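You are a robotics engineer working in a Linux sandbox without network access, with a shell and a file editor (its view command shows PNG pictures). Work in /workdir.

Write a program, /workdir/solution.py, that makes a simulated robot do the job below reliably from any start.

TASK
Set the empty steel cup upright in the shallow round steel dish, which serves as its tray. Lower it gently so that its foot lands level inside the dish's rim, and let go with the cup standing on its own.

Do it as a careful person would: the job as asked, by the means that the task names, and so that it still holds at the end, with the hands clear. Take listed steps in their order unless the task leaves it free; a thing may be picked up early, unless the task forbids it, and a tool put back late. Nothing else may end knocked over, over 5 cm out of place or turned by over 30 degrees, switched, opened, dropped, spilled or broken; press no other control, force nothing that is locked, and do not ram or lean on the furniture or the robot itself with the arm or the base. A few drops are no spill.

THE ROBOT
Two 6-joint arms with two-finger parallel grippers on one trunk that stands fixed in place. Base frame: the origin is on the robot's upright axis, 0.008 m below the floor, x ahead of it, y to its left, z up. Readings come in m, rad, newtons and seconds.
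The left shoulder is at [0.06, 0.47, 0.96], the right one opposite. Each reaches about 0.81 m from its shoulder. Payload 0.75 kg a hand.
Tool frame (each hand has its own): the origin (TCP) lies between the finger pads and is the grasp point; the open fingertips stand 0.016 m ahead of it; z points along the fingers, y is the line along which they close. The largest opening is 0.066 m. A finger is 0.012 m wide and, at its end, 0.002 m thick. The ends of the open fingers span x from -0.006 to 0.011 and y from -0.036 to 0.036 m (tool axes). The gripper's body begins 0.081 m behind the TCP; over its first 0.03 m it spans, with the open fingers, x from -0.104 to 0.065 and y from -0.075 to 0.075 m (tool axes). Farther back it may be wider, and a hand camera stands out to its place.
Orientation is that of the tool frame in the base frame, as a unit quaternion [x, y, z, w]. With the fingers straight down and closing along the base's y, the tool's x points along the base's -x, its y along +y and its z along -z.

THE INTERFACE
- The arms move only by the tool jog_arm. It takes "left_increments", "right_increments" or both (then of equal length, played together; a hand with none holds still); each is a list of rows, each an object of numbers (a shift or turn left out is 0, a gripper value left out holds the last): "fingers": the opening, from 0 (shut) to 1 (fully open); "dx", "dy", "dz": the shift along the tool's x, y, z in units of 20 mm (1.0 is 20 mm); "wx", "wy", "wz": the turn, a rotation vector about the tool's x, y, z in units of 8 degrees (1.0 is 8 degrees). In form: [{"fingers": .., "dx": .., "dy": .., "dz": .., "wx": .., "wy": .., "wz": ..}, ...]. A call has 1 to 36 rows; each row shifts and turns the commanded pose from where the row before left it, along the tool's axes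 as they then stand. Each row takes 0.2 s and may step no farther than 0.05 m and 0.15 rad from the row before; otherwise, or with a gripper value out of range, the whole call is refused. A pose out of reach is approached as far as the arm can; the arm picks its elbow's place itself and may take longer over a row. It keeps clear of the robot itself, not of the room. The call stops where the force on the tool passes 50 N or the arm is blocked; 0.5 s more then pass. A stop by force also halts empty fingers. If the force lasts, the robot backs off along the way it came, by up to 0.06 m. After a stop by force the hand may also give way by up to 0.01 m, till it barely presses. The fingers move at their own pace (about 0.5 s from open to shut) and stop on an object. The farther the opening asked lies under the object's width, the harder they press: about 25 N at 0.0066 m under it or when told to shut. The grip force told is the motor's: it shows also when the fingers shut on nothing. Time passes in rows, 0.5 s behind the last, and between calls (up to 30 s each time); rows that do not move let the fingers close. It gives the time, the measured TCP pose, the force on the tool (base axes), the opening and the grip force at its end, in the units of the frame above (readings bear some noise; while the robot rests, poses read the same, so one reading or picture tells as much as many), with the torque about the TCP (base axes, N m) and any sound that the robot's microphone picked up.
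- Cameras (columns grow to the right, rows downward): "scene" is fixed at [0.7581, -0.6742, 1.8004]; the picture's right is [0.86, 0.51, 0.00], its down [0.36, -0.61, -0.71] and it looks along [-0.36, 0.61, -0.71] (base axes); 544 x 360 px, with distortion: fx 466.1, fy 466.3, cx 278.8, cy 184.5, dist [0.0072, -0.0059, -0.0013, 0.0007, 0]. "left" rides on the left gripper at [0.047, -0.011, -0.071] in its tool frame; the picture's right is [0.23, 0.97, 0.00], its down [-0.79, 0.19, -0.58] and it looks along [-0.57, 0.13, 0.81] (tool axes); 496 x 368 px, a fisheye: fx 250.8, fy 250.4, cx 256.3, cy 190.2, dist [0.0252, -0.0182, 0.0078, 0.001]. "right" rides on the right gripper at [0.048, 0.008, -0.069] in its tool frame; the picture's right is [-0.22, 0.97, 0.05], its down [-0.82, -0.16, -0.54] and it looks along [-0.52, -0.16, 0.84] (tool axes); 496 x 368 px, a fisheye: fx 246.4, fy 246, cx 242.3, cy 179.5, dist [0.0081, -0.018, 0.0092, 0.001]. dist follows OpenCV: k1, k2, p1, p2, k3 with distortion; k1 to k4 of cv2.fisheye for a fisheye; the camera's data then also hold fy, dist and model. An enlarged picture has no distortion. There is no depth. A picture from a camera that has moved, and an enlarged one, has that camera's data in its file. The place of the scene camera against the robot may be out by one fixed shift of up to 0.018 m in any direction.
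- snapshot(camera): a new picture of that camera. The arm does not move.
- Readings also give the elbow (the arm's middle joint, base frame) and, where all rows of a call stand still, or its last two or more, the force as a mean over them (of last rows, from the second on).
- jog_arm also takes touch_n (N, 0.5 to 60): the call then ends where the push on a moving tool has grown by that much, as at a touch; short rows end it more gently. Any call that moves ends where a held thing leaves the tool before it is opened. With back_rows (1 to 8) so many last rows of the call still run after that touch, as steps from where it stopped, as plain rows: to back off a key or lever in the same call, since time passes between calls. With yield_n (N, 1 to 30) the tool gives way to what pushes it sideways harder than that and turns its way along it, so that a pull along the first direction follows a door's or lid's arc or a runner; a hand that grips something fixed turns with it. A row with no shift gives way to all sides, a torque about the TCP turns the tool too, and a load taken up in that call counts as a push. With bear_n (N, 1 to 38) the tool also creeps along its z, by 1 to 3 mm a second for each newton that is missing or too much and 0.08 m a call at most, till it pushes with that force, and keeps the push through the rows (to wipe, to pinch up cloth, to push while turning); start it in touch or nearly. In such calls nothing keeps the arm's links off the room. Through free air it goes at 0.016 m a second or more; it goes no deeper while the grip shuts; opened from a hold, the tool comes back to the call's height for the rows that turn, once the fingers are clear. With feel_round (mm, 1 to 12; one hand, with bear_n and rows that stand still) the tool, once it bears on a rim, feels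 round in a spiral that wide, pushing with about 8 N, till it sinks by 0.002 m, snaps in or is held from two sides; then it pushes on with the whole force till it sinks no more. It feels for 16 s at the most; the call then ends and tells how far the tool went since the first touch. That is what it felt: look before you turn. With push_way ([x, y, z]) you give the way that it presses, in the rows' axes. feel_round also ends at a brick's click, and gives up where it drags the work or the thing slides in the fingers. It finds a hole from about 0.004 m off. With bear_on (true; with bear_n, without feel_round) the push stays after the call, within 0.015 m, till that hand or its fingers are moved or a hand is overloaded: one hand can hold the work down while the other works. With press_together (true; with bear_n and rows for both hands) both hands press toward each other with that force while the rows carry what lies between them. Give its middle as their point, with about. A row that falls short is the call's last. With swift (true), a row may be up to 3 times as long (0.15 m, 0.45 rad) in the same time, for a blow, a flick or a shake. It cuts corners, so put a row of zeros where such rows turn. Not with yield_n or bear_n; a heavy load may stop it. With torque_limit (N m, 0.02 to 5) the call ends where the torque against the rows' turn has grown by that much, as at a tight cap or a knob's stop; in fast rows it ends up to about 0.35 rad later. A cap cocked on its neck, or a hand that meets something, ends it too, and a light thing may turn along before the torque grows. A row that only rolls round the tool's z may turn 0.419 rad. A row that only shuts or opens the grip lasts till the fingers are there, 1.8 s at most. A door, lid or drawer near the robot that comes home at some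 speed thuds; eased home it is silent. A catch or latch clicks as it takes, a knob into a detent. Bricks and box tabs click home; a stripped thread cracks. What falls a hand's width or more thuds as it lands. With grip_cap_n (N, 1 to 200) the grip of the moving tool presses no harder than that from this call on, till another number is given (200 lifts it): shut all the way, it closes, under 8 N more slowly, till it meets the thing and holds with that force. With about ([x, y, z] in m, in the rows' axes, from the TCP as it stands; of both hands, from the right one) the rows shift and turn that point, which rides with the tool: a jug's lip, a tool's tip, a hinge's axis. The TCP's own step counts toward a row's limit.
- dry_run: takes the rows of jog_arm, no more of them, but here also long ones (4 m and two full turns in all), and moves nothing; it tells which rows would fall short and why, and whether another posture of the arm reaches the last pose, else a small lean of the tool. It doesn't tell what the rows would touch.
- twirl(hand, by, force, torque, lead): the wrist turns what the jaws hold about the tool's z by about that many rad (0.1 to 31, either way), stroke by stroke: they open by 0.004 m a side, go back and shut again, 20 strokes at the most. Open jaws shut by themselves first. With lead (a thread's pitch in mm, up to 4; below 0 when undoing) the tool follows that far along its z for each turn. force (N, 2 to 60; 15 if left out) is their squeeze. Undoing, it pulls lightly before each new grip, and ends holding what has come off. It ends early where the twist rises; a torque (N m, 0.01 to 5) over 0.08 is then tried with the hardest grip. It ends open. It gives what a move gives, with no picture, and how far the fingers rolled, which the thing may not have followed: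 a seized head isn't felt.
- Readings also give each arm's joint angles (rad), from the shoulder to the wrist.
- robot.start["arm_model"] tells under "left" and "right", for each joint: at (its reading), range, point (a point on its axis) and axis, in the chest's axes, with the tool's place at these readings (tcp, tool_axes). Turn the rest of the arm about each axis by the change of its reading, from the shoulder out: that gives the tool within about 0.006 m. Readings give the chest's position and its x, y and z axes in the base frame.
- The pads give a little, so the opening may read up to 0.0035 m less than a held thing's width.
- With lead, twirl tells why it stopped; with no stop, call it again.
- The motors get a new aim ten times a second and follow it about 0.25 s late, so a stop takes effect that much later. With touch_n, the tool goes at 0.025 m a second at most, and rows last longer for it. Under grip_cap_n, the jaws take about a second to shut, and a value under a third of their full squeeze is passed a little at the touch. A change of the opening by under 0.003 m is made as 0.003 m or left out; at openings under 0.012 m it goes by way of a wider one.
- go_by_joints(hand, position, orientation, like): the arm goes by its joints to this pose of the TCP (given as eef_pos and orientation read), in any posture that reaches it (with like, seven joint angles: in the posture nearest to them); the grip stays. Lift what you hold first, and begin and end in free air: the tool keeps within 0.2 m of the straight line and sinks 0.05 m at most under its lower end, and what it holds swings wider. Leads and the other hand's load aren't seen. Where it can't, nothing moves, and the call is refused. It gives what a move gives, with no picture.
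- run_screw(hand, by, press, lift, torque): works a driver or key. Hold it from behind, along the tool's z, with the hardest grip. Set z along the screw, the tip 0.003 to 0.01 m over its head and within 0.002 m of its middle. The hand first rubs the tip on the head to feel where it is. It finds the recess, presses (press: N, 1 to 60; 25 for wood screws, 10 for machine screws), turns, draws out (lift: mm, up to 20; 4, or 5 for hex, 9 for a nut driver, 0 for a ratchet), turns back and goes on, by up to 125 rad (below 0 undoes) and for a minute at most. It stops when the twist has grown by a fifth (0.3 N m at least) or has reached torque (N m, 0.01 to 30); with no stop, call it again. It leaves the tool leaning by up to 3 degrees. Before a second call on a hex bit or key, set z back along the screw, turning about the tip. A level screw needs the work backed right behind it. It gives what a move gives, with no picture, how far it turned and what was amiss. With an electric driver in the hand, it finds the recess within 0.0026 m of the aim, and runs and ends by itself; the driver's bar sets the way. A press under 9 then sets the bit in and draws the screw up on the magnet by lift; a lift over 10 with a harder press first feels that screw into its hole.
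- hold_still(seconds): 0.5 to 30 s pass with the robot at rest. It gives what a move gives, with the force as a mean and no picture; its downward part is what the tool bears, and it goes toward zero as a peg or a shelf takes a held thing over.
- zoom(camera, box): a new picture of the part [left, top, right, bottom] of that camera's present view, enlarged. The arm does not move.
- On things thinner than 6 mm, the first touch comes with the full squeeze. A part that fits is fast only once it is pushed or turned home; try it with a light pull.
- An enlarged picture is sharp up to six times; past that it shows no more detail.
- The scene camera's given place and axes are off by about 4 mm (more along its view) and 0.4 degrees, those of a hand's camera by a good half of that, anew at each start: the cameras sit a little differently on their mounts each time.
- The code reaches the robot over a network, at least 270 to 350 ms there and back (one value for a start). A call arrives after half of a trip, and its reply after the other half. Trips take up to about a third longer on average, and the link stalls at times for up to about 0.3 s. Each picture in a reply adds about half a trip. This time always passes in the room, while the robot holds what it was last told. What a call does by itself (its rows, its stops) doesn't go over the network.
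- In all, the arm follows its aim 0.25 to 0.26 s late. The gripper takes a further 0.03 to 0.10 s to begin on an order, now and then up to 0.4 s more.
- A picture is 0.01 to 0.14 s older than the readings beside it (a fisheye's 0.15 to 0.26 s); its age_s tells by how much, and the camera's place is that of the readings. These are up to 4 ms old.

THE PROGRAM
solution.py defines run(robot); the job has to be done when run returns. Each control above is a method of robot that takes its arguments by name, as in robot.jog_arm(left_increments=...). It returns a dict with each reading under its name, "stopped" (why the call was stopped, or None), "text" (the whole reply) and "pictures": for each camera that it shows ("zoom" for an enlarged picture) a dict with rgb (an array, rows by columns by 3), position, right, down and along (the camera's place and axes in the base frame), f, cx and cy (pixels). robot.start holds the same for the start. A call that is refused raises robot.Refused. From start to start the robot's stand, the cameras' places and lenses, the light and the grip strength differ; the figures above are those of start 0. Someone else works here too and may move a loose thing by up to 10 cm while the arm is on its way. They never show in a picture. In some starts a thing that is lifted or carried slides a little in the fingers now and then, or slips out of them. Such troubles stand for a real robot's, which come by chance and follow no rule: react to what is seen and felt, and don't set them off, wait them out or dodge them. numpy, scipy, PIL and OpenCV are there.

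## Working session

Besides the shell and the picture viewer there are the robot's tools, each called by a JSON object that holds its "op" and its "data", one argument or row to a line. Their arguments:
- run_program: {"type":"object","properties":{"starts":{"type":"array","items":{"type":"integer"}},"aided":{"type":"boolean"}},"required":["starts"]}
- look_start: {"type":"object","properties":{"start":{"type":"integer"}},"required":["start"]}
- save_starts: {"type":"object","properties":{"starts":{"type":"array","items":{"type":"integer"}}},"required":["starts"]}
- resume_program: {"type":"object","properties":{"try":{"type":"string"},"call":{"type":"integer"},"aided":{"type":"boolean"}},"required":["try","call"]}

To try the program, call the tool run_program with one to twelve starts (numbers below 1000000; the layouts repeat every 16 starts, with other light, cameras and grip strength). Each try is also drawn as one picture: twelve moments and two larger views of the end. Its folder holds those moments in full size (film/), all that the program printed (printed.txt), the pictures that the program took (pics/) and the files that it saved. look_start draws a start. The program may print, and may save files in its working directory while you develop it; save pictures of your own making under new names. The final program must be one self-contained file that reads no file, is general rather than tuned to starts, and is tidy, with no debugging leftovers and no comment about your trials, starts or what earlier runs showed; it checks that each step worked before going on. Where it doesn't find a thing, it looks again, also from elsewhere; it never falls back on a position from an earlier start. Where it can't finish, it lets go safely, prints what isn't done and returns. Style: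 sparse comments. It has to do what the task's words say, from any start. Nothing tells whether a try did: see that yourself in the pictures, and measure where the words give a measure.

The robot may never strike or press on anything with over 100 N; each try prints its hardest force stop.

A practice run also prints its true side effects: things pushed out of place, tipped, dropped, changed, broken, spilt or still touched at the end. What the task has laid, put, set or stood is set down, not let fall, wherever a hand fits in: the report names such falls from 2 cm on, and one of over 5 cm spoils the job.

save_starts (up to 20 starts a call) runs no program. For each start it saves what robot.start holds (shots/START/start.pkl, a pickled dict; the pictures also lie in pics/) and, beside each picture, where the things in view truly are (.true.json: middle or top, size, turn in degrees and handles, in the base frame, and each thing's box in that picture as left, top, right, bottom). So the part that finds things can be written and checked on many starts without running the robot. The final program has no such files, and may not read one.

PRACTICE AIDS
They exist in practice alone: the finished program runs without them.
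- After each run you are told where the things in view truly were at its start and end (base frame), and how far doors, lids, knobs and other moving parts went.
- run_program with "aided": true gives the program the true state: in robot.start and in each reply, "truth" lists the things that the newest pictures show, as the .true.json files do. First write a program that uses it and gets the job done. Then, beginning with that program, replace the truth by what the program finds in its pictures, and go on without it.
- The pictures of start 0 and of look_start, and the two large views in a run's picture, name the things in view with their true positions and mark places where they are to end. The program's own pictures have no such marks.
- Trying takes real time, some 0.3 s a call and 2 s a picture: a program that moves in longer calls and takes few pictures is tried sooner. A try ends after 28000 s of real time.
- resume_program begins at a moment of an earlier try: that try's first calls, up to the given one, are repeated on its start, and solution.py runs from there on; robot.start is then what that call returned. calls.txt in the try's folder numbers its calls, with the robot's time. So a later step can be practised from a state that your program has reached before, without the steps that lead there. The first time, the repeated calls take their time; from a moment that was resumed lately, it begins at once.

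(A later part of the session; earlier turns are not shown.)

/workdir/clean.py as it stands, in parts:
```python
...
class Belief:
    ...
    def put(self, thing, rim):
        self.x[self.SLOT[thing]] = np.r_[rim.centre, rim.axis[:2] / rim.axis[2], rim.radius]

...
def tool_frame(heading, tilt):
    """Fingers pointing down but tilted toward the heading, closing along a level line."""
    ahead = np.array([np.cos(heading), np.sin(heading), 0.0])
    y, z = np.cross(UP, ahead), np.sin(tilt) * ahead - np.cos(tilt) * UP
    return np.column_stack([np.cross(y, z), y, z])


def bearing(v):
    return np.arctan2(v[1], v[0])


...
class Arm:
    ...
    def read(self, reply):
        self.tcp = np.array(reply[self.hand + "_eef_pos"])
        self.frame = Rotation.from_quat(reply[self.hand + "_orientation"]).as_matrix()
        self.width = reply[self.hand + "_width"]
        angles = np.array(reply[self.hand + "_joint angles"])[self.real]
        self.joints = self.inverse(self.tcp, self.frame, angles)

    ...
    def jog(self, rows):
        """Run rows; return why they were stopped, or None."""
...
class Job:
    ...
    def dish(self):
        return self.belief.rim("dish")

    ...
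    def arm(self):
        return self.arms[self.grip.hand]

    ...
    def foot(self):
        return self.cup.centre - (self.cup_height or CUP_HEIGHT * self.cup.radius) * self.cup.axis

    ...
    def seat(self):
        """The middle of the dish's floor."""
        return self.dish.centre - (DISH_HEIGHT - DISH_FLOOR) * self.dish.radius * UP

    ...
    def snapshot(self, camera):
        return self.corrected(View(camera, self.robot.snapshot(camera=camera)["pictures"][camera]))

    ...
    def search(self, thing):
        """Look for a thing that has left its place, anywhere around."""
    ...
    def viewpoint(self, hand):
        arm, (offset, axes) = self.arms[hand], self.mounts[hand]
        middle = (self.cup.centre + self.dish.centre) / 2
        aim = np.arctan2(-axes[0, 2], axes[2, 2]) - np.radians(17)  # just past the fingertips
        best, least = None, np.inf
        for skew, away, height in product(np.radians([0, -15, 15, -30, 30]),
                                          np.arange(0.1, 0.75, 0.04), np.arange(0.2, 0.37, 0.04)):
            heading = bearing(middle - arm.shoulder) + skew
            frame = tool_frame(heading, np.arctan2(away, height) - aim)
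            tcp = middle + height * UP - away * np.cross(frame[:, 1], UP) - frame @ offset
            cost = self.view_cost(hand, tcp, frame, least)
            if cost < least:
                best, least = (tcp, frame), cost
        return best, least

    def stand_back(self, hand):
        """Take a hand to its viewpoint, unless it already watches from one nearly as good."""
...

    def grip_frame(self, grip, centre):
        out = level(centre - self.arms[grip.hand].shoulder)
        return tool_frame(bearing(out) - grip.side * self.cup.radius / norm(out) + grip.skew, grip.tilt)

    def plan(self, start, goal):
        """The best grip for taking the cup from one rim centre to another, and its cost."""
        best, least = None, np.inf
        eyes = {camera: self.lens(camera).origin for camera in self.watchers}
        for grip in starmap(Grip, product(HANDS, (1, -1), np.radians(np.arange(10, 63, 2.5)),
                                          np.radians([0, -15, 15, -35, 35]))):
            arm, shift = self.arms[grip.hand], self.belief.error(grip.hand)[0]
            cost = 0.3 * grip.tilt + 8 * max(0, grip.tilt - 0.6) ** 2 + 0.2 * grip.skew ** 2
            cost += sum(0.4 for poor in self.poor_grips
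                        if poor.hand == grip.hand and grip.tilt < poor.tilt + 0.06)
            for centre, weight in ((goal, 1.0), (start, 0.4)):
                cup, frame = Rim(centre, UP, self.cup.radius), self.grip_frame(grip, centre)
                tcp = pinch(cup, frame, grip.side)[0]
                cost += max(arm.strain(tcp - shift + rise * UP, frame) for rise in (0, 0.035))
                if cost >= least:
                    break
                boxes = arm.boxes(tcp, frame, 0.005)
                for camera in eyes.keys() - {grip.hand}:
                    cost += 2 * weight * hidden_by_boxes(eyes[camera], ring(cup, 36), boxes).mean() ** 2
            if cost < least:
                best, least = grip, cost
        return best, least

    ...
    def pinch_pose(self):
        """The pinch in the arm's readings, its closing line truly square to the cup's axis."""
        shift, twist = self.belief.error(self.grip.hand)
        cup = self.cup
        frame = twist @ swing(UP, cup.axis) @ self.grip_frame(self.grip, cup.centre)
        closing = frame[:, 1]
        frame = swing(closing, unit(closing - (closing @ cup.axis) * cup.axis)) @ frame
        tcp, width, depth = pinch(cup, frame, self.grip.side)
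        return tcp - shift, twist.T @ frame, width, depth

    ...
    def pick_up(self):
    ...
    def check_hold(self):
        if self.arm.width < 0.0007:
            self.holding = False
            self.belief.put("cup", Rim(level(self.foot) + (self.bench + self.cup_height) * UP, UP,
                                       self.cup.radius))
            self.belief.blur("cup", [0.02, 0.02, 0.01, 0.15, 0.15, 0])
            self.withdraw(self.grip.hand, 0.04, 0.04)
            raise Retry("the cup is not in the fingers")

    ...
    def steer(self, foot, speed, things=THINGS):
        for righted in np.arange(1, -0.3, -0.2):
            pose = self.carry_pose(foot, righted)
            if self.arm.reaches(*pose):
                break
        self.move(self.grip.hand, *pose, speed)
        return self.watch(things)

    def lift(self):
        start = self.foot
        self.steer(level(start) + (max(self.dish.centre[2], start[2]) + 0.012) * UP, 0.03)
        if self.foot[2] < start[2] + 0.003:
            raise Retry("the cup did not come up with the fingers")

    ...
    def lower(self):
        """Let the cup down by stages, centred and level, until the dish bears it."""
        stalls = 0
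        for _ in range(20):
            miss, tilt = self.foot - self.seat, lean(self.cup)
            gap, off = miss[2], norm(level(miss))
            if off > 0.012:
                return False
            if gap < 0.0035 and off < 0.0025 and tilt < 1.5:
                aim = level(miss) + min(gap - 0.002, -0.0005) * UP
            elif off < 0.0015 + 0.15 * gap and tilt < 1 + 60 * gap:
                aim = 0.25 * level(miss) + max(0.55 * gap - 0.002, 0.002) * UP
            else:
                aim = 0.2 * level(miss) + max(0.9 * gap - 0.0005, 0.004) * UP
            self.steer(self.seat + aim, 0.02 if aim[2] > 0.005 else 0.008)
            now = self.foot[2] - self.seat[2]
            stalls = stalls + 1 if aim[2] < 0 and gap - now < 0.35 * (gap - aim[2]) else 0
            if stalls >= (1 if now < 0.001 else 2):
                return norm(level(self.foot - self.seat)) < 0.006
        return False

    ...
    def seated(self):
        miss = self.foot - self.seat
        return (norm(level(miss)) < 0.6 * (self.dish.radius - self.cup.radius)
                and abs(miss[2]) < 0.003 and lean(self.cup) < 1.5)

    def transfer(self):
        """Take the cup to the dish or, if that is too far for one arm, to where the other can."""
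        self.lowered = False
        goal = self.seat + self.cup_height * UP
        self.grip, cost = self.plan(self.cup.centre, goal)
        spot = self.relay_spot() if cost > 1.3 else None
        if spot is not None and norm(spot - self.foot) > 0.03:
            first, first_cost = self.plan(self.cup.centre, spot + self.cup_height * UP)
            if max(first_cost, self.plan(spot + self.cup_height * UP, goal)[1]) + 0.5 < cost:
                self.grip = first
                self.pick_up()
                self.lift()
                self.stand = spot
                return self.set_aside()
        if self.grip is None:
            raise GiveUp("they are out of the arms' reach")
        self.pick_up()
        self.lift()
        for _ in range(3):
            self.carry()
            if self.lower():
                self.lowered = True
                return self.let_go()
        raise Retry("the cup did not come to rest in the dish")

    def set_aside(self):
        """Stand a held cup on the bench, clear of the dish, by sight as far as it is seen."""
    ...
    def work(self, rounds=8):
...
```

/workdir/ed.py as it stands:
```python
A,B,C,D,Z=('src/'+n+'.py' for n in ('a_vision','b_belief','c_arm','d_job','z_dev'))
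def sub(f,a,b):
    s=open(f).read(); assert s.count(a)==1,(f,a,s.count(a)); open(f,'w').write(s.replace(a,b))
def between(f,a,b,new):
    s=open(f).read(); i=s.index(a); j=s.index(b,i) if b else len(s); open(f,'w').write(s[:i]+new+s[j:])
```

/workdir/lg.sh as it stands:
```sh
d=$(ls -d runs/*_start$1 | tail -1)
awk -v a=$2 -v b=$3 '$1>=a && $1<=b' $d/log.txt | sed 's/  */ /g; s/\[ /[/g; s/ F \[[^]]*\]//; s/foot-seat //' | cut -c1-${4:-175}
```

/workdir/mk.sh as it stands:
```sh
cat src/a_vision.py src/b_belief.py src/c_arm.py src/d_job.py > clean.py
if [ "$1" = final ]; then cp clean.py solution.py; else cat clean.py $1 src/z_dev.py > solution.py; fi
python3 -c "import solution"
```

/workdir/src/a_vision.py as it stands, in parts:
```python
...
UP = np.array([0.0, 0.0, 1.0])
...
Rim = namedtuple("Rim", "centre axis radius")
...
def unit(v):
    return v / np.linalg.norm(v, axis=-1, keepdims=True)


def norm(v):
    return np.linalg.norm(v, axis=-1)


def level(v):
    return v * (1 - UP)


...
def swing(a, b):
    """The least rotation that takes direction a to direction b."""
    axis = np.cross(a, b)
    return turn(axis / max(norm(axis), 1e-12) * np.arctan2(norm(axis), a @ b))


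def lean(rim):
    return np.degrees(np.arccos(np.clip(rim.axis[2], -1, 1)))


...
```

View /workdir/runs/018_start6/film.png

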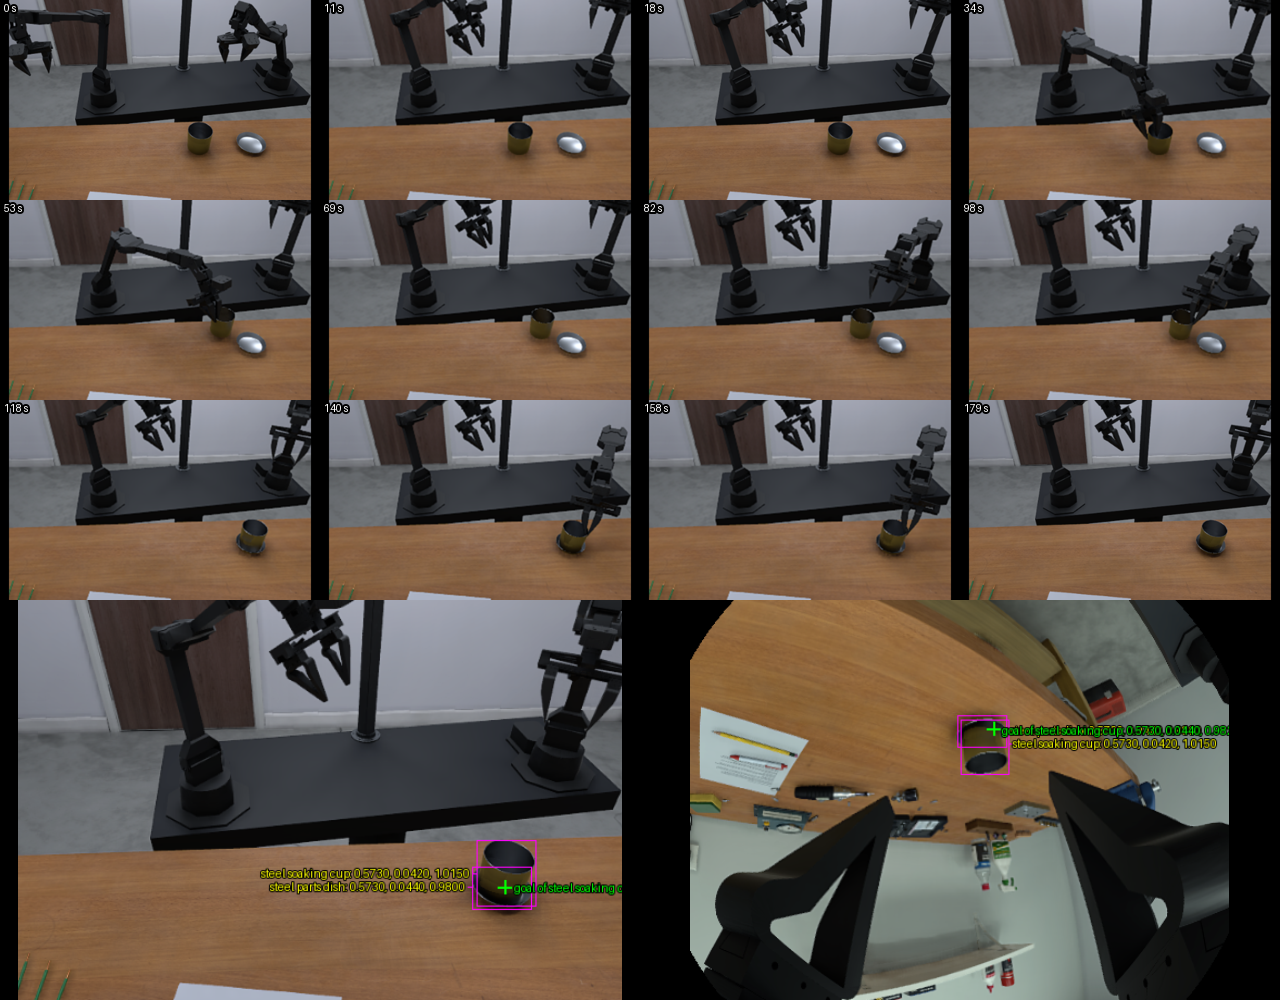

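{"op": "run_program", "data": {
  "starts": [13,14,15,16,17,18,21,22],
  "aided": true
}}

```text
start 13: the program ran to its end; ended at 92 s after 90 calls; force stops 0; side effects: none; picture: runs/019_start13/film.png
truly, at the start (base frame, m): steel soaking cup middle [0.39, -0.101, 0.858], turned -95.0 degrees; steel parts dish middle [0.354, 0.042, 0.83], turned -66.0 degrees; yellow pencil middle [0.604, -0.269, 0.826], turned 58.0 degrees; round-over router bit middle [0.66, 0.063, 0.835], turned -107.0 degrees; knurled collet nut middle [0.661, 0.067, 0.836], turned to 0.0 degrees (shut 0.0, open 180.0); red click pen middle [0.661, -0.255, 0.829], turned 175.0 degrees
truly, at the end (base frame, m): steel soaking cup middle [0.356, 0.041, 0.862], turned -82.0 degrees; steel parts dish middle [0.354, 0.042, 0.83], turned -66.0 degrees; bit extension middle [0.538, 0.381, 0.826], turned 48.0 degrees
truly, parts that move: knurled collet nut turns from 0 (shut) to 180 (open) degrees: 0 at the start, 0 to 0 on the way, 0 at the end; screwdriver chuck turns from 0 (shut) to 360 (open) degrees: -0 at the start, -0 to -0 on the way, -0 at the end; torque setting sleeve turns from 0 (shut) to 1800 (open) degrees: 0 at the start, 0 to 0 on the way, 0 at the end; right bench drawer slides from 0 (shut) to 350 (open) mm: 0 at the start, 0 to 0 on the way, 0 at the end; small bearing ring turns from 0 (shut) to 360 (open) degrees: 0.1 at the start, 0.1 to 0.1 on the way, 0.1 at the end; case lid turns from 0 (shut) to 180 (open) degrees: 180 at the start, 180 to 180 on the way, 180 at the end; left bench drawer slides from 0 (shut) to 350 (open) mm: 0 at the start, 0 to 0 on the way, 0 at the end
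The cup stands on its own in the dish.

start 14: the program ran to its end; ended at 97 s after 91 calls; force stops 0; side effects: none; picture: runs/019_start14/film.png
truly, at the start (base frame, m): steel soaking cup middle [0.372, -0.156, 0.888], turned -83.0 degrees; steel parts dish middle [0.389, -0.019, 0.86], turned -101.0 degrees; router bit holder middle [0.616, -0.046, 0.866], turned -78.0 degrees; knurled collet nut middle [0.62, -0.063, 0.866], turned to 0.0 degrees (shut 0.0, open 180.0); round-over router bit middle [0.621, -0.067, 0.866], turned -78.0 degrees; yellow pencil middle [0.593, -0.362, 0.855], turned 33.0 degrees; pen button middle [0.648, -0.292, 0.856], slid to -0.0 (shut 0.0, open 0.005)
truly, at the end (base frame, m): steel soaking cup middle [0.391, -0.019, 0.892], turned -85.0 degrees; steel parts dish middle [0.389, -0.019, 0.86], turned -101.0 degrees
truly, parts that move: knurled collet nut turns from 0 (shut) to 180 (open) degrees: 0 at the start, 0 to 0 on the way, 0 at the end; pen button slides from 0 (shut) to 5 (open) mm: -0 at the start, -0 to -0 on the way, -0 at the end; screwdriver chuck turns from 0 (shut) to 360 (open) degrees: -0 at the start, -0 to -0 on the way, -0 at the end; torque setting sleeve turns from 0 (shut) to 1800 (open) degrees: 0 at the start, 0 to 0 on the way, 0 at the end; right bench drawer slides from 0 (shut) to 357 (open) mm: 0 at the start, 0 to 0 on the way, 0 at the end
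The cup stands on its own in the dish.

start 15: the program ran to its end; ended at 84 s after 80 calls; force stops 0; side effects: none; picture: runs/019_start15/film.png
truly, at the start (base frame, m): steel soaking cup middle [0.368, -0.196, 0.99], turned -73.0 degrees; steel parts dish middle [0.387, -0.022, 0.958], turned -81.0 degrees; large flange bolt middle [0.643, 0.431, 0.968], turned -125.0 degrees; bench vise jaw middle [0.3, 0.74, 1.014], slid to 0.0 (shut 0.0, open 0.085); tapped steel plate middle [0.677, 0.454, 0.959], turned -125.0 degrees; small flange bolt middle [0.687, 0.494, 0.968], turned -125.0 degrees; bench vise screw bar middle [0.206, 0.743, 0.998], turned to 0.0 degrees (shut 0.0, open -200.0); thirteen millimeter drive socket middle [0.716, 0.644, 0.971], turned -92.0 degrees; left bench drawer middle [0.52, 0.298, 0.775], slid to 0.0317 (shut 0.0, open 0.405); eleven millimeter drive socket middle [0.717, 0.673, 0.971], turned -92.0 degrees; yellow pencil middle [0.602, -0.425, 0.953], turned 7.0 degrees; ten millimeter drive socket middle [0.718, 0.701, 0.971], turned -92.0 degrees; socket tray middle [0.718, 0.716, 0.957], turned -92.0 degrees; eight millimeter drive socket middle [0.719, 0.73, 0.971], turned -92.0 degrees
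truly, at the end (base frame, m): steel soaking cup middle [0.386, -0.019, 0.994], turned -67.0 degrees; steel parts dish middle [0.387, -0.022, 0.958], turned -81.0 degrees
truly, parts that move: bench vise jaw slides from 0 (shut) to 85 (open) mm: 0 at the start, 0 to 0 on the way, 0 at the end; bench vise screw bar turns from 0 (shut) to -200 (open) degrees: 0 at the start, 0 to 0 on the way, 0 at the end; left bench drawer slides from 0 (shut) to 405 (open) mm: 31.7 at the start, 31.7 to 31.7 on the way, 31.7 at the end; torque setting sleeve turns from 0 (shut) to 1800 (open) degrees: 0 at the start, 0 to 0 on the way, 0 at the end; screwdriver chuck turns from 0 (shut) to 360 (open) degrees: -0 at the start, -0 to -0 on the way, -0 at the end; knurled collet nut turns from 0 (shut) to 180 (open) degrees: 0 at the start, 0 to 0 on the way, 0 at the end; pen button slides from 0 (shut) to 5 (open) mm: -0 at the start, -0 to -0 on the way, -0 at the end
The cup stands on its own in the dish.

start 16: the program ran to its end; ended at 116 s after 116 calls; force stops 0; side effects: none; picture: runs/019_start16/film.png
truly, at the start (base frame, m): steel soaking cup middle [0.494, -0.147, 0.98], turned -108.0 degrees; steel parts dish middle [0.511, 0.028, 0.949], turned -83.0 degrees; long ground wire middle [0.589, -0.703, 0.942], turned -178.0 degrees; medium ground wire middle [0.599, -0.672, 0.942], turned 179.0 degrees; short ground wire middle [0.61, -0.642, 0.942], turned 175.0 degrees; log card middle [0.612, -0.855, 0.94], turned -87.0 degrees
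truly, at the end (base frame, m): steel soaking cup middle [0.511, 0.028, 0.984], turned -103.0 degrees; steel parts dish middle [0.511, 0.028, 0.949], turned -83.0 degrees
truly, parts that move: screwdriver chuck turns from 0 (shut) to 360 (open) degrees: 0 at the start, 0 to 0 on the way, 0 at the end; torque setting sleeve turns from 0 (shut) to 1800 (open) degrees: 0 at the start, 0 to 0 on the way, 0 at the end; right bench drawer slides from 0 (shut) to 393 (open) mm: 0 at the start, 0 to 0 on the way, 0 at the end; knurled collet nut turns from 0 (shut) to 180 (open) degrees: 0 at the start, 0 to 0 on the way, 0 at the end; pen button slides from 0 (shut) to 5 (open) mm: -0 at the start, -0 to -0 on the way, -0 at the end; left bench drawer slides from 0 (shut) to 393 (open) mm: 52.1 at the start, 52.1 to 52.1 on the way, 52.1 at the end
Looking again: the cup was moved.
The cup stands on its own in the dish.

start 17: the program ran to its end; ended at 116 s after 114 calls; force stops 0; side effects: none; picture: runs/019_start17/film.png
truly, at the start (base frame, m): steel soaking cup middle [0.49, -0.116, 0.966], turned -75.0 degrees; steel parts dish middle [0.478, 0.04, 0.937], turned -104.0 degrees
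truly, at the end (base frame, m): steel soaking cup middle [0.477, 0.04, 0.97], turned -57.0 degrees; steel parts dish middle [0.478, 0.04, 0.937], turned -104.0 degrees
truly, parts that move: screwdriver chuck turns from 0 (shut) to 360 (open) degrees: -0 at the start, -0 to -0 on the way, -0 at the end; torque setting sleeve turns from 0 (shut) to 1800 (open) degrees: 0 at the start, 0 to 0 on the way, 0 at the end; right bench drawer slides from 0 (shut) to 392 (open) mm: 0 at the start, 0 to 0 on the way, 0 at the end; left bench drawer slides from 0 (shut) to 392 (open) mm: 0 at the start, 0 to 0 on the way, 0 at the end
Looking again: the cup was moved.
The cup stands on its own in the dish.

start 18: the program ran to its end; ended at 76 s after 76 calls; force stops 0; side effects: none; picture: runs/019_start18/film.png
truly, at the start (base frame, m): steel soaking cup middle [0.371, -0.079, 0.993], turned -87.0 degrees; steel parts dish middle [0.374, 0.088, 0.964], turned -108.0 degrees; router bit holder middle [0.672, 0.109, 0.973], turned -30.0 degrees; yellow pencil middle [0.623, -0.295, 0.96], turned 10.0 degrees
truly, at the end (base frame, m): steel soaking cup middle [0.374, 0.088, 0.997], turned -87.0 degrees; steel parts dish middle [0.374, 0.088, 0.964], turned -108.0 degrees
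truly, parts that move: screwdriver chuck turns from 0 (shut) to 360 (open) degrees: -0 at the start, -0 to -0 on the way, -0 at the end; torque setting sleeve turns from 0 (shut) to 1800 (open) degrees: 0 at the start, 0 to 0 on the way, 0 at the end; right bench drawer slides from 0 (shut) to 400 (open) mm: 0 at the start, 0 to 0 on the way, 0 at the end; pen button slides from 0 (shut) to 5 (open) mm: -0 at the start, -0 to -0 on the way, -0 at the end
The cup stands on its own in the dish.

start 21: the program ran to its end; ended at 91 s after 88 calls; force stops 0; side effects: none; picture: runs/019_start21/film.png
truly, at the start (base frame, m): steel soaking cup middle [0.485, -0.02, 1.008], turned -76.0 degrees; steel parts dish middle [0.511, 0.152, 0.979], turned -88.0 degrees; long ground wire middle [0.598, -0.613, 0.972], turned -178.0 degrees; medium ground wire middle [0.609, -0.582, 0.972], turned 178.0 degrees; short ground wire middle [0.619, -0.551, 0.972], turned 175.0 degrees; log card middle [0.622, -0.772, 0.97], turned -87.0 degrees
truly, at the end (base frame, m): steel soaking cup middle [0.511, 0.151, 1.012], turned -52.0 degrees; steel parts dish middle [0.511, 0.152, 0.979], turned -88.0 degrees
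truly, parts that move: small bearing ring turns from 0 (shut) to 360 (open) degrees: 0 at the start, 0 to 0 on the way, 0 at the end; screwdriver chuck turns from 0 (shut) to 360 (open) degrees: -0 at the start, -0 to -0 on the way, -0 at the end; torque setting sleeve turns from 0 (shut) to 1800 (open) degrees: 0 at the start, 0 to 0 on the way, 0 at the end; knurled collet nut turns from 0 (shut) to 180 (open) degrees: 0 at the start, 0 to 0 on the way, 0 at the end; right bench drawer slides from 0 (shut) to 408 (open) mm: 35.4 at the start, 35.4 to 35.4 on the way, 35.4 at the end; left bench drawer slides from 0 (shut) to 408 (open) mm: 0 at the start, 0 to 0 on the way, 0 at the end
The cup stands on its own in the dish.

start 22: the program ran to its end; ended at 138 s after 136 calls; force stops 0; side effects: none; picture: runs/019_start22/film.png
truly, at the start (base frame, m): steel soaking cup middle [0.551, -0.133, 1.01], turned -111.0 degrees; steel parts dish middle [0.572, 0.046, 0.98], turned -78.0 degrees; long ground wire middle [0.633, -0.713, 0.973], turned -179.0 degrees; medium ground wire middle [0.645, -0.681, 0.973], turned 177.0 degrees; short ground wire middle [0.656, -0.65, 0.973], turned 174.0 degrees
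truly, at the end (base frame, m): steel soaking cup middle [0.57, 0.046, 1.015], turned -63.0 degrees; steel parts dish middle [0.572, 0.046, 0.98], turned -78.0 degrees
truly, parts that move: screwdriver chuck turns from 0 (shut) to 360 (open) degrees: -0 at the start, -0 to -0 on the way, -0 at the end; knurled collet nut turns from 0 (shut) to 180 (open) degrees: 0 at the start, 0 to 0 on the way, 0 at the end; torque setting sleeve turns from 0 (shut) to 1800 (open) degrees: 0 at the start, 0 to 0 on the way, 0 at the end; pen button slides from 0 (shut) to 5 (open) mm: -0 at the start, -0 to -0 on the way, -0 at the end; right bench drawer slides from 0 (shut) to 410 (open) mm: 0 at the start, 0 to 0 on the way, 0 at the end
The cup stands on its own in the dish.
```

```bash
cd /workdir && python3 summ.py
```

```text
019_start13 ['90', '88.9'] ['left -1 [32.5  0. ]'] err 1.7 lift [' tilt 3/0'] land ['[ 0 0 32] tilt 0/0'] end [ 2 -1 32] tilt 0/0 dishmoves 0 rej 0
019_start14 ['91', '93.0'] ['right 1 [ 30. -15.]'] err 1.7 lift [' tilt 2/0'] land ['[ 1 0 32] tilt 0/0'] end [ 2 0 32] tilt 0/0 dishmoves 0 rej 0
019_start15 ['80', '81.0'] ['right 1 [ 25. -15.]'] err 1.2 lift [' tilt 3/0'] land ['[ 1 0 37] tilt 1/0'] end [-1 3 36] tilt 0/0 dishmoves 0 rej 0
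019_start16 ['116', '112.9'] ['right 1 [45.  0.]'] err 2.4 lift [' tilt 3/0'] land ['[ 0 -1 36] tilt 0/0'] end [ 0 0 35] tilt 0/0 dishmoves 0 rej 0
      31 > regain cup
      33 !! pick_up Retry the cup was moved
019_start17 ['114', '112.8'] ['right 1 [40.  0.]'] err 3.4 lift [' tilt 1/0'] land ['[-1 -1 34] tilt 0/0'] end [-1 0 33] tilt 0/0 dishmoves 0 rej 0
      31 > regain cup
      36 !! pick_up Retry the cup was moved
019_start18 ['76', '73.1'] ['right 1 [40.  0.]'] err 0.9 lift [' tilt 1/0'] land ['[ 0 0 33] tilt 0/0'] end [ 0 0 33] tilt 0/0 dishmoves 0 rej 0
019_start21 ['88', '87.1'] ['left -1 [40.  0.]'] err 2.2 lift [' tilt 2/0'] land ['[ 0 -1 33] tilt 0/0'] end [ 0 -1 33] tilt 0/0 dishmoves 0 rej 1
019_start22 ['136', '134.5'] ['right -1 [37.5  0. ]', 'left -1 [47.5  0. ]'] err 3.1 lift [' tilt 4/0', ' tilt 1/0'] land ['[-79 -78 31] tilt 0/0', '[ 0 0 35] tilt 1/0'] end [-2 0 35] tilt 0/0 dishmoves 0 rej 0
```

```bash
cd /workdir && cat > x_drop.py <<'E'

_OFF=[]; _carry=Job.carry
def _c(j):
    if _OFF:
        d=_OFF.pop(); way=unit(level(j.stand-j.seat))
        j.steer(level(j.seat)+d*way+(j.dish.centre[2]+.013)*UP,.05)
        j.arm.jog([{'fingers':.3}]); j.arm.jog([{'fingers':0.}])
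        j.snapshot('scene'); T=_S['truth']
        print('drop',d,'->',np.subtract(T['cup']['centre'],T['dish']['centre'])*1e3,T['cup']['tilt'],T['dish']['tilt'],'call',_S['n'])
    return _carry(j)
Job.carry=_c
def run(robot):
    j=Job(robot)
    for d in OFFS:
        _OFF.append(d); j.lowered=False
        try: j.work(4)
        except GiveUp as e: print('GAVE UP',e); return
OFFS=[.015,.075,.03,.06,.045]
E
sh mk.sh x_drop.py
```

```text
(no output)
```

{"op": "run_program", "data": {
  "starts": [5,33,18],
  "aided": true
}}

```text
start 5: the program ran to its end; ended at 437 s after 399 calls; force stops 0; side effects: none; picture: runs/020_start5/film.png
truly, at the start (base frame, m): steel soaking cup middle [0.485, -0.02, 1.008], turned -76.0 degrees; steel parts dish middle [0.511, 0.152, 0.979], turned -88.0 degrees
truly, at the end (base frame, m): steel soaking cup middle [0.527, 0.149, 1.012], turned 9.0 degrees; steel parts dish middle [0.527, 0.149, 0.979], turned -78.0 degrees
truly, parts that move: knurled collet nut turns from 0 (shut) to 180 (open) degrees: 0 at the start, 0 to 0 on the way, 0 at the end; screwdriver chuck turns from 0 (shut) to 360 (open) degrees: -0 at the start, -0 to -0 on the way, -0 at the end; torque setting sleeve turns from 0 (shut) to 1800 (open) degrees: 0 at the start, 0 to 0 on the way, 0 at the end; small bearing ring turns from 0 (shut) to 360 (open) degrees: 0 at the start, 0 to 0 on the way, 0 at the end; right bench drawer slides from 0 (shut) to 408 (open) mm: 35.4 at the start, 35.4 to 35.4 on the way, 35.4 at the end; left bench drawer slides from 0 (shut) to 408 (open) mm: 0 at the start, 0 to 0 on the way, 0 at the end
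drop 0.015 -> [-1.  1. 33.] 0 0 call 55
Looking again: the cup is not in the fingers.
drop 0.075 -> [ 17. -82.  29.] 0 0 call 150
Looking again: the cup is not in the fingers.
drop 0.03 -> [ -5. -31.  47.] 0 0 call 253
drop 0.06 -> [ -6. -56.  45.] 6 0 call 310
drop 0.045 -> [-12. -48.  46.] 2 0 call 372

start 33: the program ran to its end; ended at 451 s after 429 calls; force stops 0; side effects: none; picture: runs/020_start33/film.png
truly, at the start (base frame, m): steel soaking cup middle [0.49, -0.116, 0.966], turned -75.0 degrees; steel parts dish middle [0.478, 0.04, 0.937], turned -104.0 degrees
truly, at the end (base frame, m): steel soaking cup middle [0.482, 0.045, 0.97], turned -63.0 degrees; steel parts dish middle [0.481, 0.046, 0.937], turned -100.0 degrees
truly, parts that move: screwdriver chuck turns from 0 (shut) to 360 (open) degrees: -0 at the start, -0 to -0 on the way, -0 at the end; torque setting sleeve turns from 0 (shut) to 1800 (open) degrees: 0 at the start, 0 to 0 on the way, 0 at the end; right bench drawer slides from 0 (shut) to 392 (open) mm: 0 at the start, 0 to 0 on the way, 0 at the end; pen button slides from 0 (shut) to 5 (open) mm: -0 at the start, -0 to -0 on the way, -0 at the end; left bench drawer slides from 0 (shut) to 392 (open) mm: 0 at the start, 0 to 0 on the way, 0 at the end
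drop 0.015 -> [-2. -4. 45.] 5 0 call 57
drop 0.075 -> [  8. -78.  38.] 18 0 call 125
Looking again: the cup is not in the fingers.
drop 0.03 -> [  5. -29.  47.] 1 0 call 221
drop 0.06 -> [  2. -71.  39.] 22 0 call 271
Looking again: the cup is not in the fingers.
drop 0.045 -> [ -4. -70.  39.] 23 0 call 362
Looking again: the cup is not in the fingers.

start 18: the program ran to its end; ended at 458 s after 433 calls; force stops 0; side effects: screw dish was pushed out of place; picture: runs/020_start18/film.png
truly, at the start (base frame, m): steel soaking cup middle [0.371, -0.079, 0.993], turned -87.0 degrees; steel parts dish middle [0.374, 0.088, 0.964], turned -108.0 degrees; router bit holder middle [0.672, 0.109, 0.973], turned -30.0 degrees; yellow pencil middle [0.623, -0.295, 0.96], turned 10.0 degrees
truly, at the end (base frame, m): steel soaking cup middle [0.403, 0.1, 0.997], turned -166.0 degrees; steel parts dish middle [0.404, 0.101, 0.964], turned -145.0 degrees
truly, parts that move: screwdriver chuck turns from 0 (shut) to 360 (open) degrees: -0 at the start, -0 to -0 on the way, -0 at the end; torque setting sleeve turns from 0 (shut) to 1800 (open) degrees: 0 at the start, 0 to 0 on the way, 0 at the end; right bench drawer slides from 0 (shut) to 400 (open) mm: 0 at the start, 0 to 0 on the way, 0 at the end; pen button slides from 0 (shut) to 5 (open) mm: -0 at the start, -0 to -0 on the way, -0 at the end; knurled collet nut turns from 0 (shut) to 180 (open) degrees: 0 at the start, 0 to 0 on the way, 0 at the end
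drop 0.015 -> [  0. -17.  47.] 7 0 call 47
drop 0.075 -> [ -9. -81.  29.] 0 0 call 112
Looking again: the cup is not in the fingers.
drop 0.03 -> [  0. -34.  47.] 2 0 call 216
drop 0.06 -> [ -9. -72.  37.] 19 0 call 278
Looking again: the cup is not in the fingers.
Looking again: a pose is out of reach.
drop 0.045 -> [-11. -42.  47.] 15 0 call 397
```

```bash
cd /workdir && for s in 18 5; do grep -E "DISH|> (lift|lower|let_go|set_aside)|!!" runs/020_start$s/log.txt | sed -E 's/^ *([0-9]+) +[0-9.]+ .*true (.*) err.*DISH/\1 \2 D/; s/^ *([0-9]+) +[0-9.]+ ([>!])/\1 \2/; s/  */ /g; s/the cup is not in the fingers//' | tr '\n' ';' | cut -c1-1800; echo; echo; done; sh lg.sh 18 304 335 150 | sed 's/[a-z][a-z]:[0-9.]*\/[0-9.]* //g'
```

```text
9 [ -3 -167 29] tilt 0/0 D [0.374, 0.088, 0.964];36 > lift;53 > lower;71 > let_go;101 > lift;104 [ 1 -5 63] tilt 3/0 D [0.376, 0.099, 0.964];114 !! carry Retry ;122 [ -9 -81 29] tilt 0/0 D [0.376, 0.1, 0.964];146 > lift;151 [ -7 -78 56] tilt 1/0 D [0.377, 0.102, 0.964];157 > lower;178 > let_go;207 > lift;210 [-5 0 61] tilt 4/0 D [0.389, 0.099, 0.964];222 > lower;237 > let_go;267 > lift;270 [ 3 -1 62] tilt 2/0 D [0.393, 0.097, 0.964];280 !! carry Retry ;288 [-23 -64 38] tilt 22/0 D [0.393, 0.098, 0.964];307 !! pick_up Retry a pose is out of reach;341 > lift;347 > lower;359 > let_go;388 > lift;391 [-4 3 61] tilt 4/0 D [0.403, 0.09, 0.964];400 [ -1 -10 46] tilt 6/0 D [0.404, 0.101, 0.964];406 > lower;421 > let_go;


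9 [ -26 -172 29] tilt 0/0 D [0.511, 0.152, 0.979];44 > lift;57 !! carry Retry ;63 [-1 1 33] tilt 0/0 D [0.512, 0.15, 0.979];85 > lift;91 > lower;106 > let_go;139 > lift;142 [ 0 1 58] tilt 3/0 D [0.515, 0.146, 0.979];152 !! carry Retry ;160 [ 17 -82 29] tilt 0/0 D [0.513, 0.162, 0.979];185 > lift;196 > lower;211 > let_go;244 > lift;247 [-2 3 60] tilt 0/0 D [0.519, 0.158, 0.979];256 > lower;268 > let_go;301 > lift;304 [ 1 5 63] tilt 3/0 D [0.523, 0.149, 0.979];313 [-8 -6 49] tilt 6/0 D [0.523, 0.153, 0.979];319 > lower;334 > let_go;363 > lift;366 [ 0 3 61] tilt 1/0 D [0.526, 0.147, 0.979];375 [ 1 -2 46] tilt 0/0 D [0.527, 0.149, 0.979];375 > lower;387 > let_go;


305 319.3 watch [-18.9 -48.8 6.7] lean [-5.8 -21. ] | true [-23 -64 38] tilt 22/0 err [0.3 1.4 -1.1]
306 319.3 sight shift [1.7 -1.5 0.8] turn [0.5 1.4 -1.8]
307 322.1 fingers 31.9
307 322.1 !! pick_up Retry a pose is out of reach
307 322.1 > survey
309 324.7 move l [210. 201. 1242.] miss [0.5 0.4 -5.1] [0.7 0.2 -0.3] w 65.7 spare 88
310 327.0 move r [388. -12. 1130.] miss [2.7 1.4 -2.6] [0.1 0. -0.4] w 31.9 spare 136
312 330.4 move r [264. -160. 1233.] miss [4.8 7.7 -15.7] [-1.8 1.3 -0.2] w 31.9 spare 72
313 331.7 fingers 65.7
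315 331.7 watch [-18.9 -48.9 6.7] lean [-5.8 -21. ] | true [-23 -64 38] tilt 22/0 err [0.2 1.2 -1.1]
317 331.7 take left shift [2.8 -6.2 6.4] turn [0.7 -2.9 -1. ]
319 331.7 take right shift [0.9 0.6 -0.6] turn [0.1 1.6 -2.3]
325 331.7 watch [-18.9 -48.9 6.7] lean [-5.8 -21. ] | true [-23 -64 38] tilt 2
325 331.7 surveyed ['scene', 'left', 'right'] cup [366.5 19.6 1040.2] R,Rd,H [36.2 44.7 75.7] [([0.37, 0.034], [0.948, 1.056], [0.075, 0.073, 0.074])]
325 331.7 plan (('left', 1), array([32.5, 0. ])) 0.79
325 331.7 > pick_up
326 341.6 move l [322. 14. 1115.] miss [0.6 -0.8 -3.4] [0.3 0.5 0.5] w 65.7 spare 23
330 341.6 watch [-18.9 -48.9 6.7] lean [-5.8 -21. ] | true [-23 -64 38] tilt 22/0 err [0.2 1.2 -1.1]
331 341.6 sight shift [-3.5 -3.9 6.3] turn [0.9 -3.1 -1.2]
332 346.8 move l [341. -7. 1054.] miss [-0.1 0.4 0.6] [-0.3 -0.1 -0.3] w 65.7 spare 37
334 346.8 watch [-18.9 -49. 6.8] lean [-5.8 -21. ] | true [-23 -64 38] tilt 22/0 err [0.2 1.1 -1. ]
335 346.8 sight shift [-3.9 -4. 6.5] turn [1. -3.4 -1.2]
```

```bash
cd /workdir && cat > t_end.py <<'E'
import glob,re,sys
for d in sorted(glob.glob('runs/%s_*'%sys.argv[1])):
    L=open(d+'/log.txt').read().split('\n')
    i=max([k for k,l in enumerate(L) if '> let_go' in l]+[0]); j=max([k for k,l in enumerate(L) if '> lower' in l]+[0])
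    if not j: continue
    def g(l):
        m=re.search(r'foot-seat \[(.*?)\] lean \[(.*?)\]',l); a=[float(x) for x in (m[1]+' '+m[2]).replace('-',' -').split()]
        return '%.1f/%.1f/%.1f'%(a[2],(a[0]**2+a[1]**2)**.5,(a[3]**2+a[4]**2)**.5)
    print(d[14:],' '.join(g(l) for l in L[j:i] if '  watch' in l),'|',g([l for l in L if '  watch' in l][-1]))
E
echo "gap/off/lean"; python3 t_end.py '01[349]'
```

```text
gap/off/lean
5 9.6/0.5/0.4 4.9/1.0/0.4 0.5/1.0/0.4 0.4/1.2/0.1 | -0.3/1.1/0.3
11 10.9/2.5/0.7 3.1/1.5/0.4 0.1/0.7/0.1 0.2/1.6/0.2 | -0.4/1.8/0.0
2 1.1/1.4/0.6 0.1/1.3/0.1 0.1/0.9/0.1 | -0.2/1.5/0.0
3 12.8/0.7/0.1 4.7/0.7/0.2 2.5/1.1/0.2 0.1/1.6/0.4 -0.2/1.5/0.2 | -0.4/1.2/0.1
7 7.2/2.8/0.4 7.6/0.9/0.0 3.6/2.0/0.4 0.7/1.1/0.4 1.7/2.2/0.6 -0.3/1.1/0.5 -0.4/2.7/0.6 | -0.9/1.8/0.3
9 2.6/0.3/0.5 0.4/1.0/0.7 4.1/1.6/0.5 2.1/1.3/0.2 0.2/0.7/0.0 0.5/2.0/0.5 | 0.1/2.5/0.2
13 13.4/0.9/0.1 4.8/1.0/0.2 3.4/0.6/0.2 -0.8/0.6/0.2 -0.6/2.6/0.7 | -0.6/2.7/0.3
14 13.3/0.6/0.4 4.7/0.6/0.1 1.8/0.2/0.1 0.1/1.3/0.5 -0.1/1.3/0.2 | -0.5/1.8/0.2
15 13.0/0.8/0.2 1.7/0.4/0.2 1.4/1.4/0.2 -0.4/1.0/0.4 -0.4/1.6/0.4 | -1.1/3.0/0.1
16 4.8/1.8/0.7 1.5/1.3/0.5 1.2/1.0/0.1 0.4/0.9/0.5 4.2/0.8/0.6 0.2/0.7/0.2 0.1/0.7/0.1 | -0.4/0.5/0.3
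17 10.7/1.1/0.1 1.2/0.9/0.4 -1.4/1.1/0.2 -1.3/1.6/0.3 | -1.5/1.4/0.1
18 13.6/1.9/0.3 3.6/0.5/0.1 0.3/0.3/0.2 -0.4/0.9/0.3 | -0.5/0.4/0.2
21 12.2/1.3/0.1 4.6/0.3/0.2 2.1/0.5/0.1 -0.4/0.6/0.1 -0.4/1.1/0.4 | -0.6/1.3/0.3
22 11.3/0.1/0.2 5.6/0.2/0.2 -0.3/0.6/0.5 -0.7/1.8/0.2 | -0.8/1.7/0.2
```

```bash
cd /workdir && python3 - <<'E'
from ed import *
between(D,'            now = self.foot[2] - self.seat[2]','        return False\n\n    def let_go','''            now, asked = self.foot[2] - self.seat[2], gap - aim[2]
            stalls = stalls + 1 if asked > 0.0008 and gap - now < 0.35 * asked else 0
            if stalls >= 3 or (stalls and aim[2] < 0 and now < 0.001 * stalls):
                return now < 0.006 and norm(level(self.foot - self.seat)) < 0.006
''')
sub(D,'abs(miss[2]) < 0.003 and lean(self.cup) < 1.5','abs(miss[2]) < 0.006 and lean(self.cup) < 2')
between(D,'    def plan(self','        best, least = None, np.inf\n        eyes','''    def standing(self, foot):
        return Rim(foot + self.cup_height * UP, UP, self.cup.radius)

    def plan(self, start, goal):
        """The best grip for taking the cup's rim from start to goal, and its cost."""
''')
sub(D,'''            for centre, weight in ((goal, 1.0), (start, 0.4)):
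                cup, frame = Rim(centre, UP, self.cup.radius), self.grip_frame(grip, centre)
''','''            for cup, weight in ((goal, 1.0), (start, 0.4)):
                frame = self.grip_frame(grip, cup)
''')
sub(D,'tcp - shift + rise * UP, frame) for rise in (0, 0.035))','tcp - shift + rise * cup.axis, frame) for rise in (0, 0.035))')
between(D,'    def grip_frame','    def standing','''    def grip_frame(self, grip, cup):
        out = level(cup.centre - self.arms[grip.hand].shoulder)
        heading = bearing(out) - grip.side * cup.radius / norm(out) + grip.skew
        return swing(UP, cup.axis) @ tool_frame(heading, grip.tilt)

''')
sub(D,'twist @ swing(UP, cup.axis) @ self.grip_frame(self.grip, cup.centre)','twist @ self.grip_frame(self.grip, cup)')
sub(D,'''            self.belief.put("cup", Rim(level(self.foot) + (self.bench + self.cup_height) * UP, UP,
                                       self.cup.radius))
''','''            self.belief.put("cup", self.standing(level(self.foot) + self.bench * UP))
''')
sub(D,'goal = self.seat + self.cup_height * UP','goal = self.standing(self.seat)')
sub(D,'self.plan(self.cup.centre, goal)','self.plan(self.cup, goal)')
sub(D,'self.plan(self.cup.centre, spot + self.cup_height * UP)','self.plan(self.cup, self.standing(spot))')
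sub(D,'self.plan(spot + self.cup_height * UP, goal)','self.plan(self.standing(spot), goal)')
E
cat > x_move.py <<'E'

_SH=[]; _lift=Job.lift; _spot=Job.spot_both; _BL=[0]
def _l(j):
    _lift(j)
    if _SH: j.belief.x[6:8]+=_SH.pop()
Job.lift=_l
def _sp(j,view,*a):
    return None if _BL[0] and view.camera=='scene' else _spot(j,view,*a)
Job.spot_both=_sp
def run(robot):
    j=Job(robot); _BL[0]=1; _SH.append([-.05,-.06])
    try:
        j.work(4); print('A done',_S['n']); _BL[0]=0; home=j.stand.copy()
        for off,forget in (([.1,-.01,0],0),([-.03,-.095,0],1)):
            j.grip,c=j.plan(j.cup,j.standing(home+off))
            if not j.grip: print('skip'); continue
            j.pick_up(); j.lift(); j.stand=home+off; j.set_aside(); j.lowered=False
            j.belief.put('cup',j.standing(home))
            if forget: j.stand_back(j.grip.hand); j.belief=None
            print('placed',_S['n']); j.work(4); print('B done',_S['n'])
    except GiveUp as e: print('GAVE UP',e)
E
sh mk.sh x_move.py
```

```text
(no output)
```

{"op": "run_program", "data": {
  "starts": [18,8,25],
  "aided": true
}}

```text
start 18: the program ran to its end; ended at 399 s after 375 calls; force stops 0; side effects: none; picture: runs/021_start18/film.png
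truly, at the start (base frame, m): steel soaking cup middle [0.371, -0.079, 0.993], turned -87.0 degrees; steel parts dish middle [0.374, 0.088, 0.964], turned -108.0 degrees; router bit holder middle [0.672, 0.109, 0.973], turned -30.0 degrees; yellow pencil middle [0.623, -0.295, 0.96], turned 10.0 degrees
truly, at the end (base frame, m): steel soaking cup middle [0.382, 0.102, 0.997], turned -143.0 degrees; steel parts dish middle [0.38, 0.101, 0.964], turned -130.0 degrees; yellow pencil middle [0.623, -0.295, 0.96], turned 10.0 degrees
truly, parts that move: screwdriver chuck turns from 0 (shut) to 360 (open) degrees: -0 at the start, -0 to -0 on the way, -0 at the end; torque setting sleeve turns from 0 (shut) to 1800 (open) degrees: 0 at the start, 0 to 0 on the way, 0 at the end; right bench drawer slides from 0 (shut) to 400 (open) mm: 0 at the start, 0 to 0 on the way, 0 at the end; pen button slides from 0 (shut) to 5 (open) mm: -0 at the start, -0 to -0 on the way, -0 at the end; knurled collet nut turns from 0 (shut) to 180 (open) degrees: 0 at the start, 0 to 0 on the way, 0 at the end; small bearing ring turns from 0 (shut) to 360 (open) degrees: 0 at the start, 0 to 0 on the way, 0 at the end
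A done 111
placed 151
B done 230
placed 275
B done 375

start 8: the program ran to its end; ended at 42 s after 30 calls; force stops 0; side effects: none; picture: runs/021_start8/film.png
truly, at the start (base frame, m): steel soaking cup middle [0.348, -0.113, 0.966], turned -73.0 degrees; steel parts dish middle [0.336, 0.049, 0.936], turned -108.0 degrees; yellow pencil middle [0.57, -0.342, 0.93], turned 12.0 degrees; router bit holder middle [0.601, -0.025, 0.943], turned -52.0 degrees; knurled collet nut middle [0.613, -0.04, 0.943], turned to 0.0 degrees (shut 0.0, open 180.0); round-over router bit middle [0.616, -0.043, 0.943], turned -52.0 degrees; red click pen middle [0.635, -0.333, 0.934], turned 167.0 degrees; screwdriver chuck middle [0.678, -0.068, 0.945], turned to -0.0 degrees (shut 0.0, open 360.0); torque setting sleeve middle [0.693, -0.114, 0.945], turned to 0.0 degrees (shut 0.0, open 1800.0); sheet of notes middle [0.653, -0.365, 0.927], its own corners [[0.527, -0.236, 0.927], [0.496, -0.456, 0.927], [0.78, -0.494, 0.927], [0.81, -0.275, 0.927]], 100% lying open; torque screwdriver middle [0.714, -0.182, 0.945], turned 108.0 degrees
truly, at the end (base frame, m): steel soaking cup middle [0.348, -0.113, 0.966], turned -73.0 degrees; steel parts dish middle [0.336, 0.049, 0.936], turned -108.0 degrees; bench vise jaw middle [0.259, 0.775, 0.989], slid to 0.0 (shut 0.0, open 0.082); bench vise screw bar middle [0.168, 0.776, 0.974], turned to -0.0 degrees (shut 0.0, open -200.0); long ground wire middle [0.484, -0.671, 0.928], turned -174.0 degrees; medium ground wire middle [0.492, -0.639, 0.928], turned -177.0 degrees; short ground wire middle [0.5, -0.609, 0.928], turned 179.0 degrees; small flange bolt middle [0.518, 0.543, 0.945],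 turned -80.0 degrees; star screw middle [0.549, 0.567, 0.944], turned -80.0 degrees; log card middle [0.518, -0.82, 0.927], turned -83.0 degrees; hex socket screw middle [0.556, 0.531, 0.944], turned -80.0 degrees; tapped steel plate middle [0.539, 0.509, 0.936], turned -80.0 degrees; large flange bolt middle [0.532, 0.47, 0.945], turned -80.0 degrees
truly, parts that move: knurled collet nut turns from 0 (shut) to 180 (open) degrees: 0 at the start, 0 to 0 on the way, 0 at the end; screwdriver chuck turns from 0 (shut) to 360 (open) degrees: -0 at the start, -0 to -0 on the way, -0 at the end; torque setting sleeve turns from 0 (shut) to 1800 (open) degrees: 0 at the start, 0 to 0 on the way, 0 at the end; bench vise jaw slides from 0 (shut) to 82 (open) mm: 0 at the start, 0 to 0 on the way, 0 at the end; bench vise screw bar turns from 0 (shut) to -200 (open) degrees: -0 at the start, -0 to -0 on the way, -0 at the end
GAVE UP the cup and the dish were not found

start 25: the program ran to its end; ended at 483 s after 424 calls; force stops 0; side effects: none; picture: runs/021_start25/film.png
truly, at the start (base frame, m): steel soaking cup middle [0.508, -0.204, 0.999], turned -101.0 degrees; steel parts dish middle [0.522, -0.023, 0.97], turned -109.0 degrees
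truly, at the end (base frame, m): steel soaking cup middle [0.523, -0.021, 1.003], turned -106.0 degrees; steel parts dish middle [0.523, -0.021, 0.97], turned -110.0 degrees
truly, parts that move: bench vise jaw slides from 0 (shut) to 86 (open) mm: 0 at the start, 0 to 0 on the way, 0 at the end; bench vise screw bar turns from 0 (shut) to -200 (open) degrees: -0 at the start, -0 to -0 on the way, -0 at the end; screwdriver chuck turns from 0 (shut) to 360 (open) degrees: -0 at the start, -0 to -0 on the way, -0 at the end; torque setting sleeve turns from 0 (shut) to 1800 (open) degrees: 0 at the start, 0 to 0 on the way, 0 at the end; right bench drawer slides from 0 (shut) to 408 (open) mm: 0 at the start, 0 to 0 on the way, 0 at the end; knurled collet nut turns from 0 (shut) to 180 (open) degrees: 0 at the start, 0 to 0 on the way, 0 at the end; pen button slides from 0 (shut) to 5 (open) mm: -0 at the start, -0 to -0 on the way, -0 at the end; left bench drawer slides from 0 (shut) to 408 (open) mm: 42.8 at the start, 42.8 to 42.8 on the way, 42.8 at the end
Looking again: the cup was moved.
A done 142
placed 182
B done 278
placed 325
B done 424
```

```bash
cd /workdir && python3 summ.py | cut -c1-260
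```

```text
021_start18 ['375', '395.5'] ['right 1 [40.  0.]', 'right 1 [40.  0.]', 'right 1 [40.  0.]', 'right 1 [40.  0.]', 'right 1 [42.5  0. ]'] err 31.9 lift [' tilt 2/0', ' tilt 2/0', ' tilt 1/0', ' tilt 4/0', ' tilt 4/0'] land ['[ 0 1 33] tilt 0/0', '[ 96 -181 29] 
      27 > regain cup
      30 > regain dish
      76 > regain dish
      159 > regain cup
021_start25 ['424', '478.3'] ['right 1 [ 40. -15.]', 'right 1 [ 40. -15.]', 'right 1 [ 40. -15.]', 'right 1 [ 40. -15.]', 'right 1 [ 40. -15.]'] err 16.0 lift [' tilt 1/0', ' tilt 1/0', ' tilt 3/0', ' tilt 1/0', ' tilt 2/0'] land ['[ 1 -1 34] tilt 0/0', '[ 129
      29 > regain cup
      32 > regain dish
      62 > regain cup
      64 !! pick_up Retry the cup was moved
      105 > regain dish
      190 > regain cup
021_start8 ['30', '39.4'] [] err 0.0 lift [] land [] end  dishmoves -1 rej 0
      30 !! survey GiveUp the cup and the dish were not found
```

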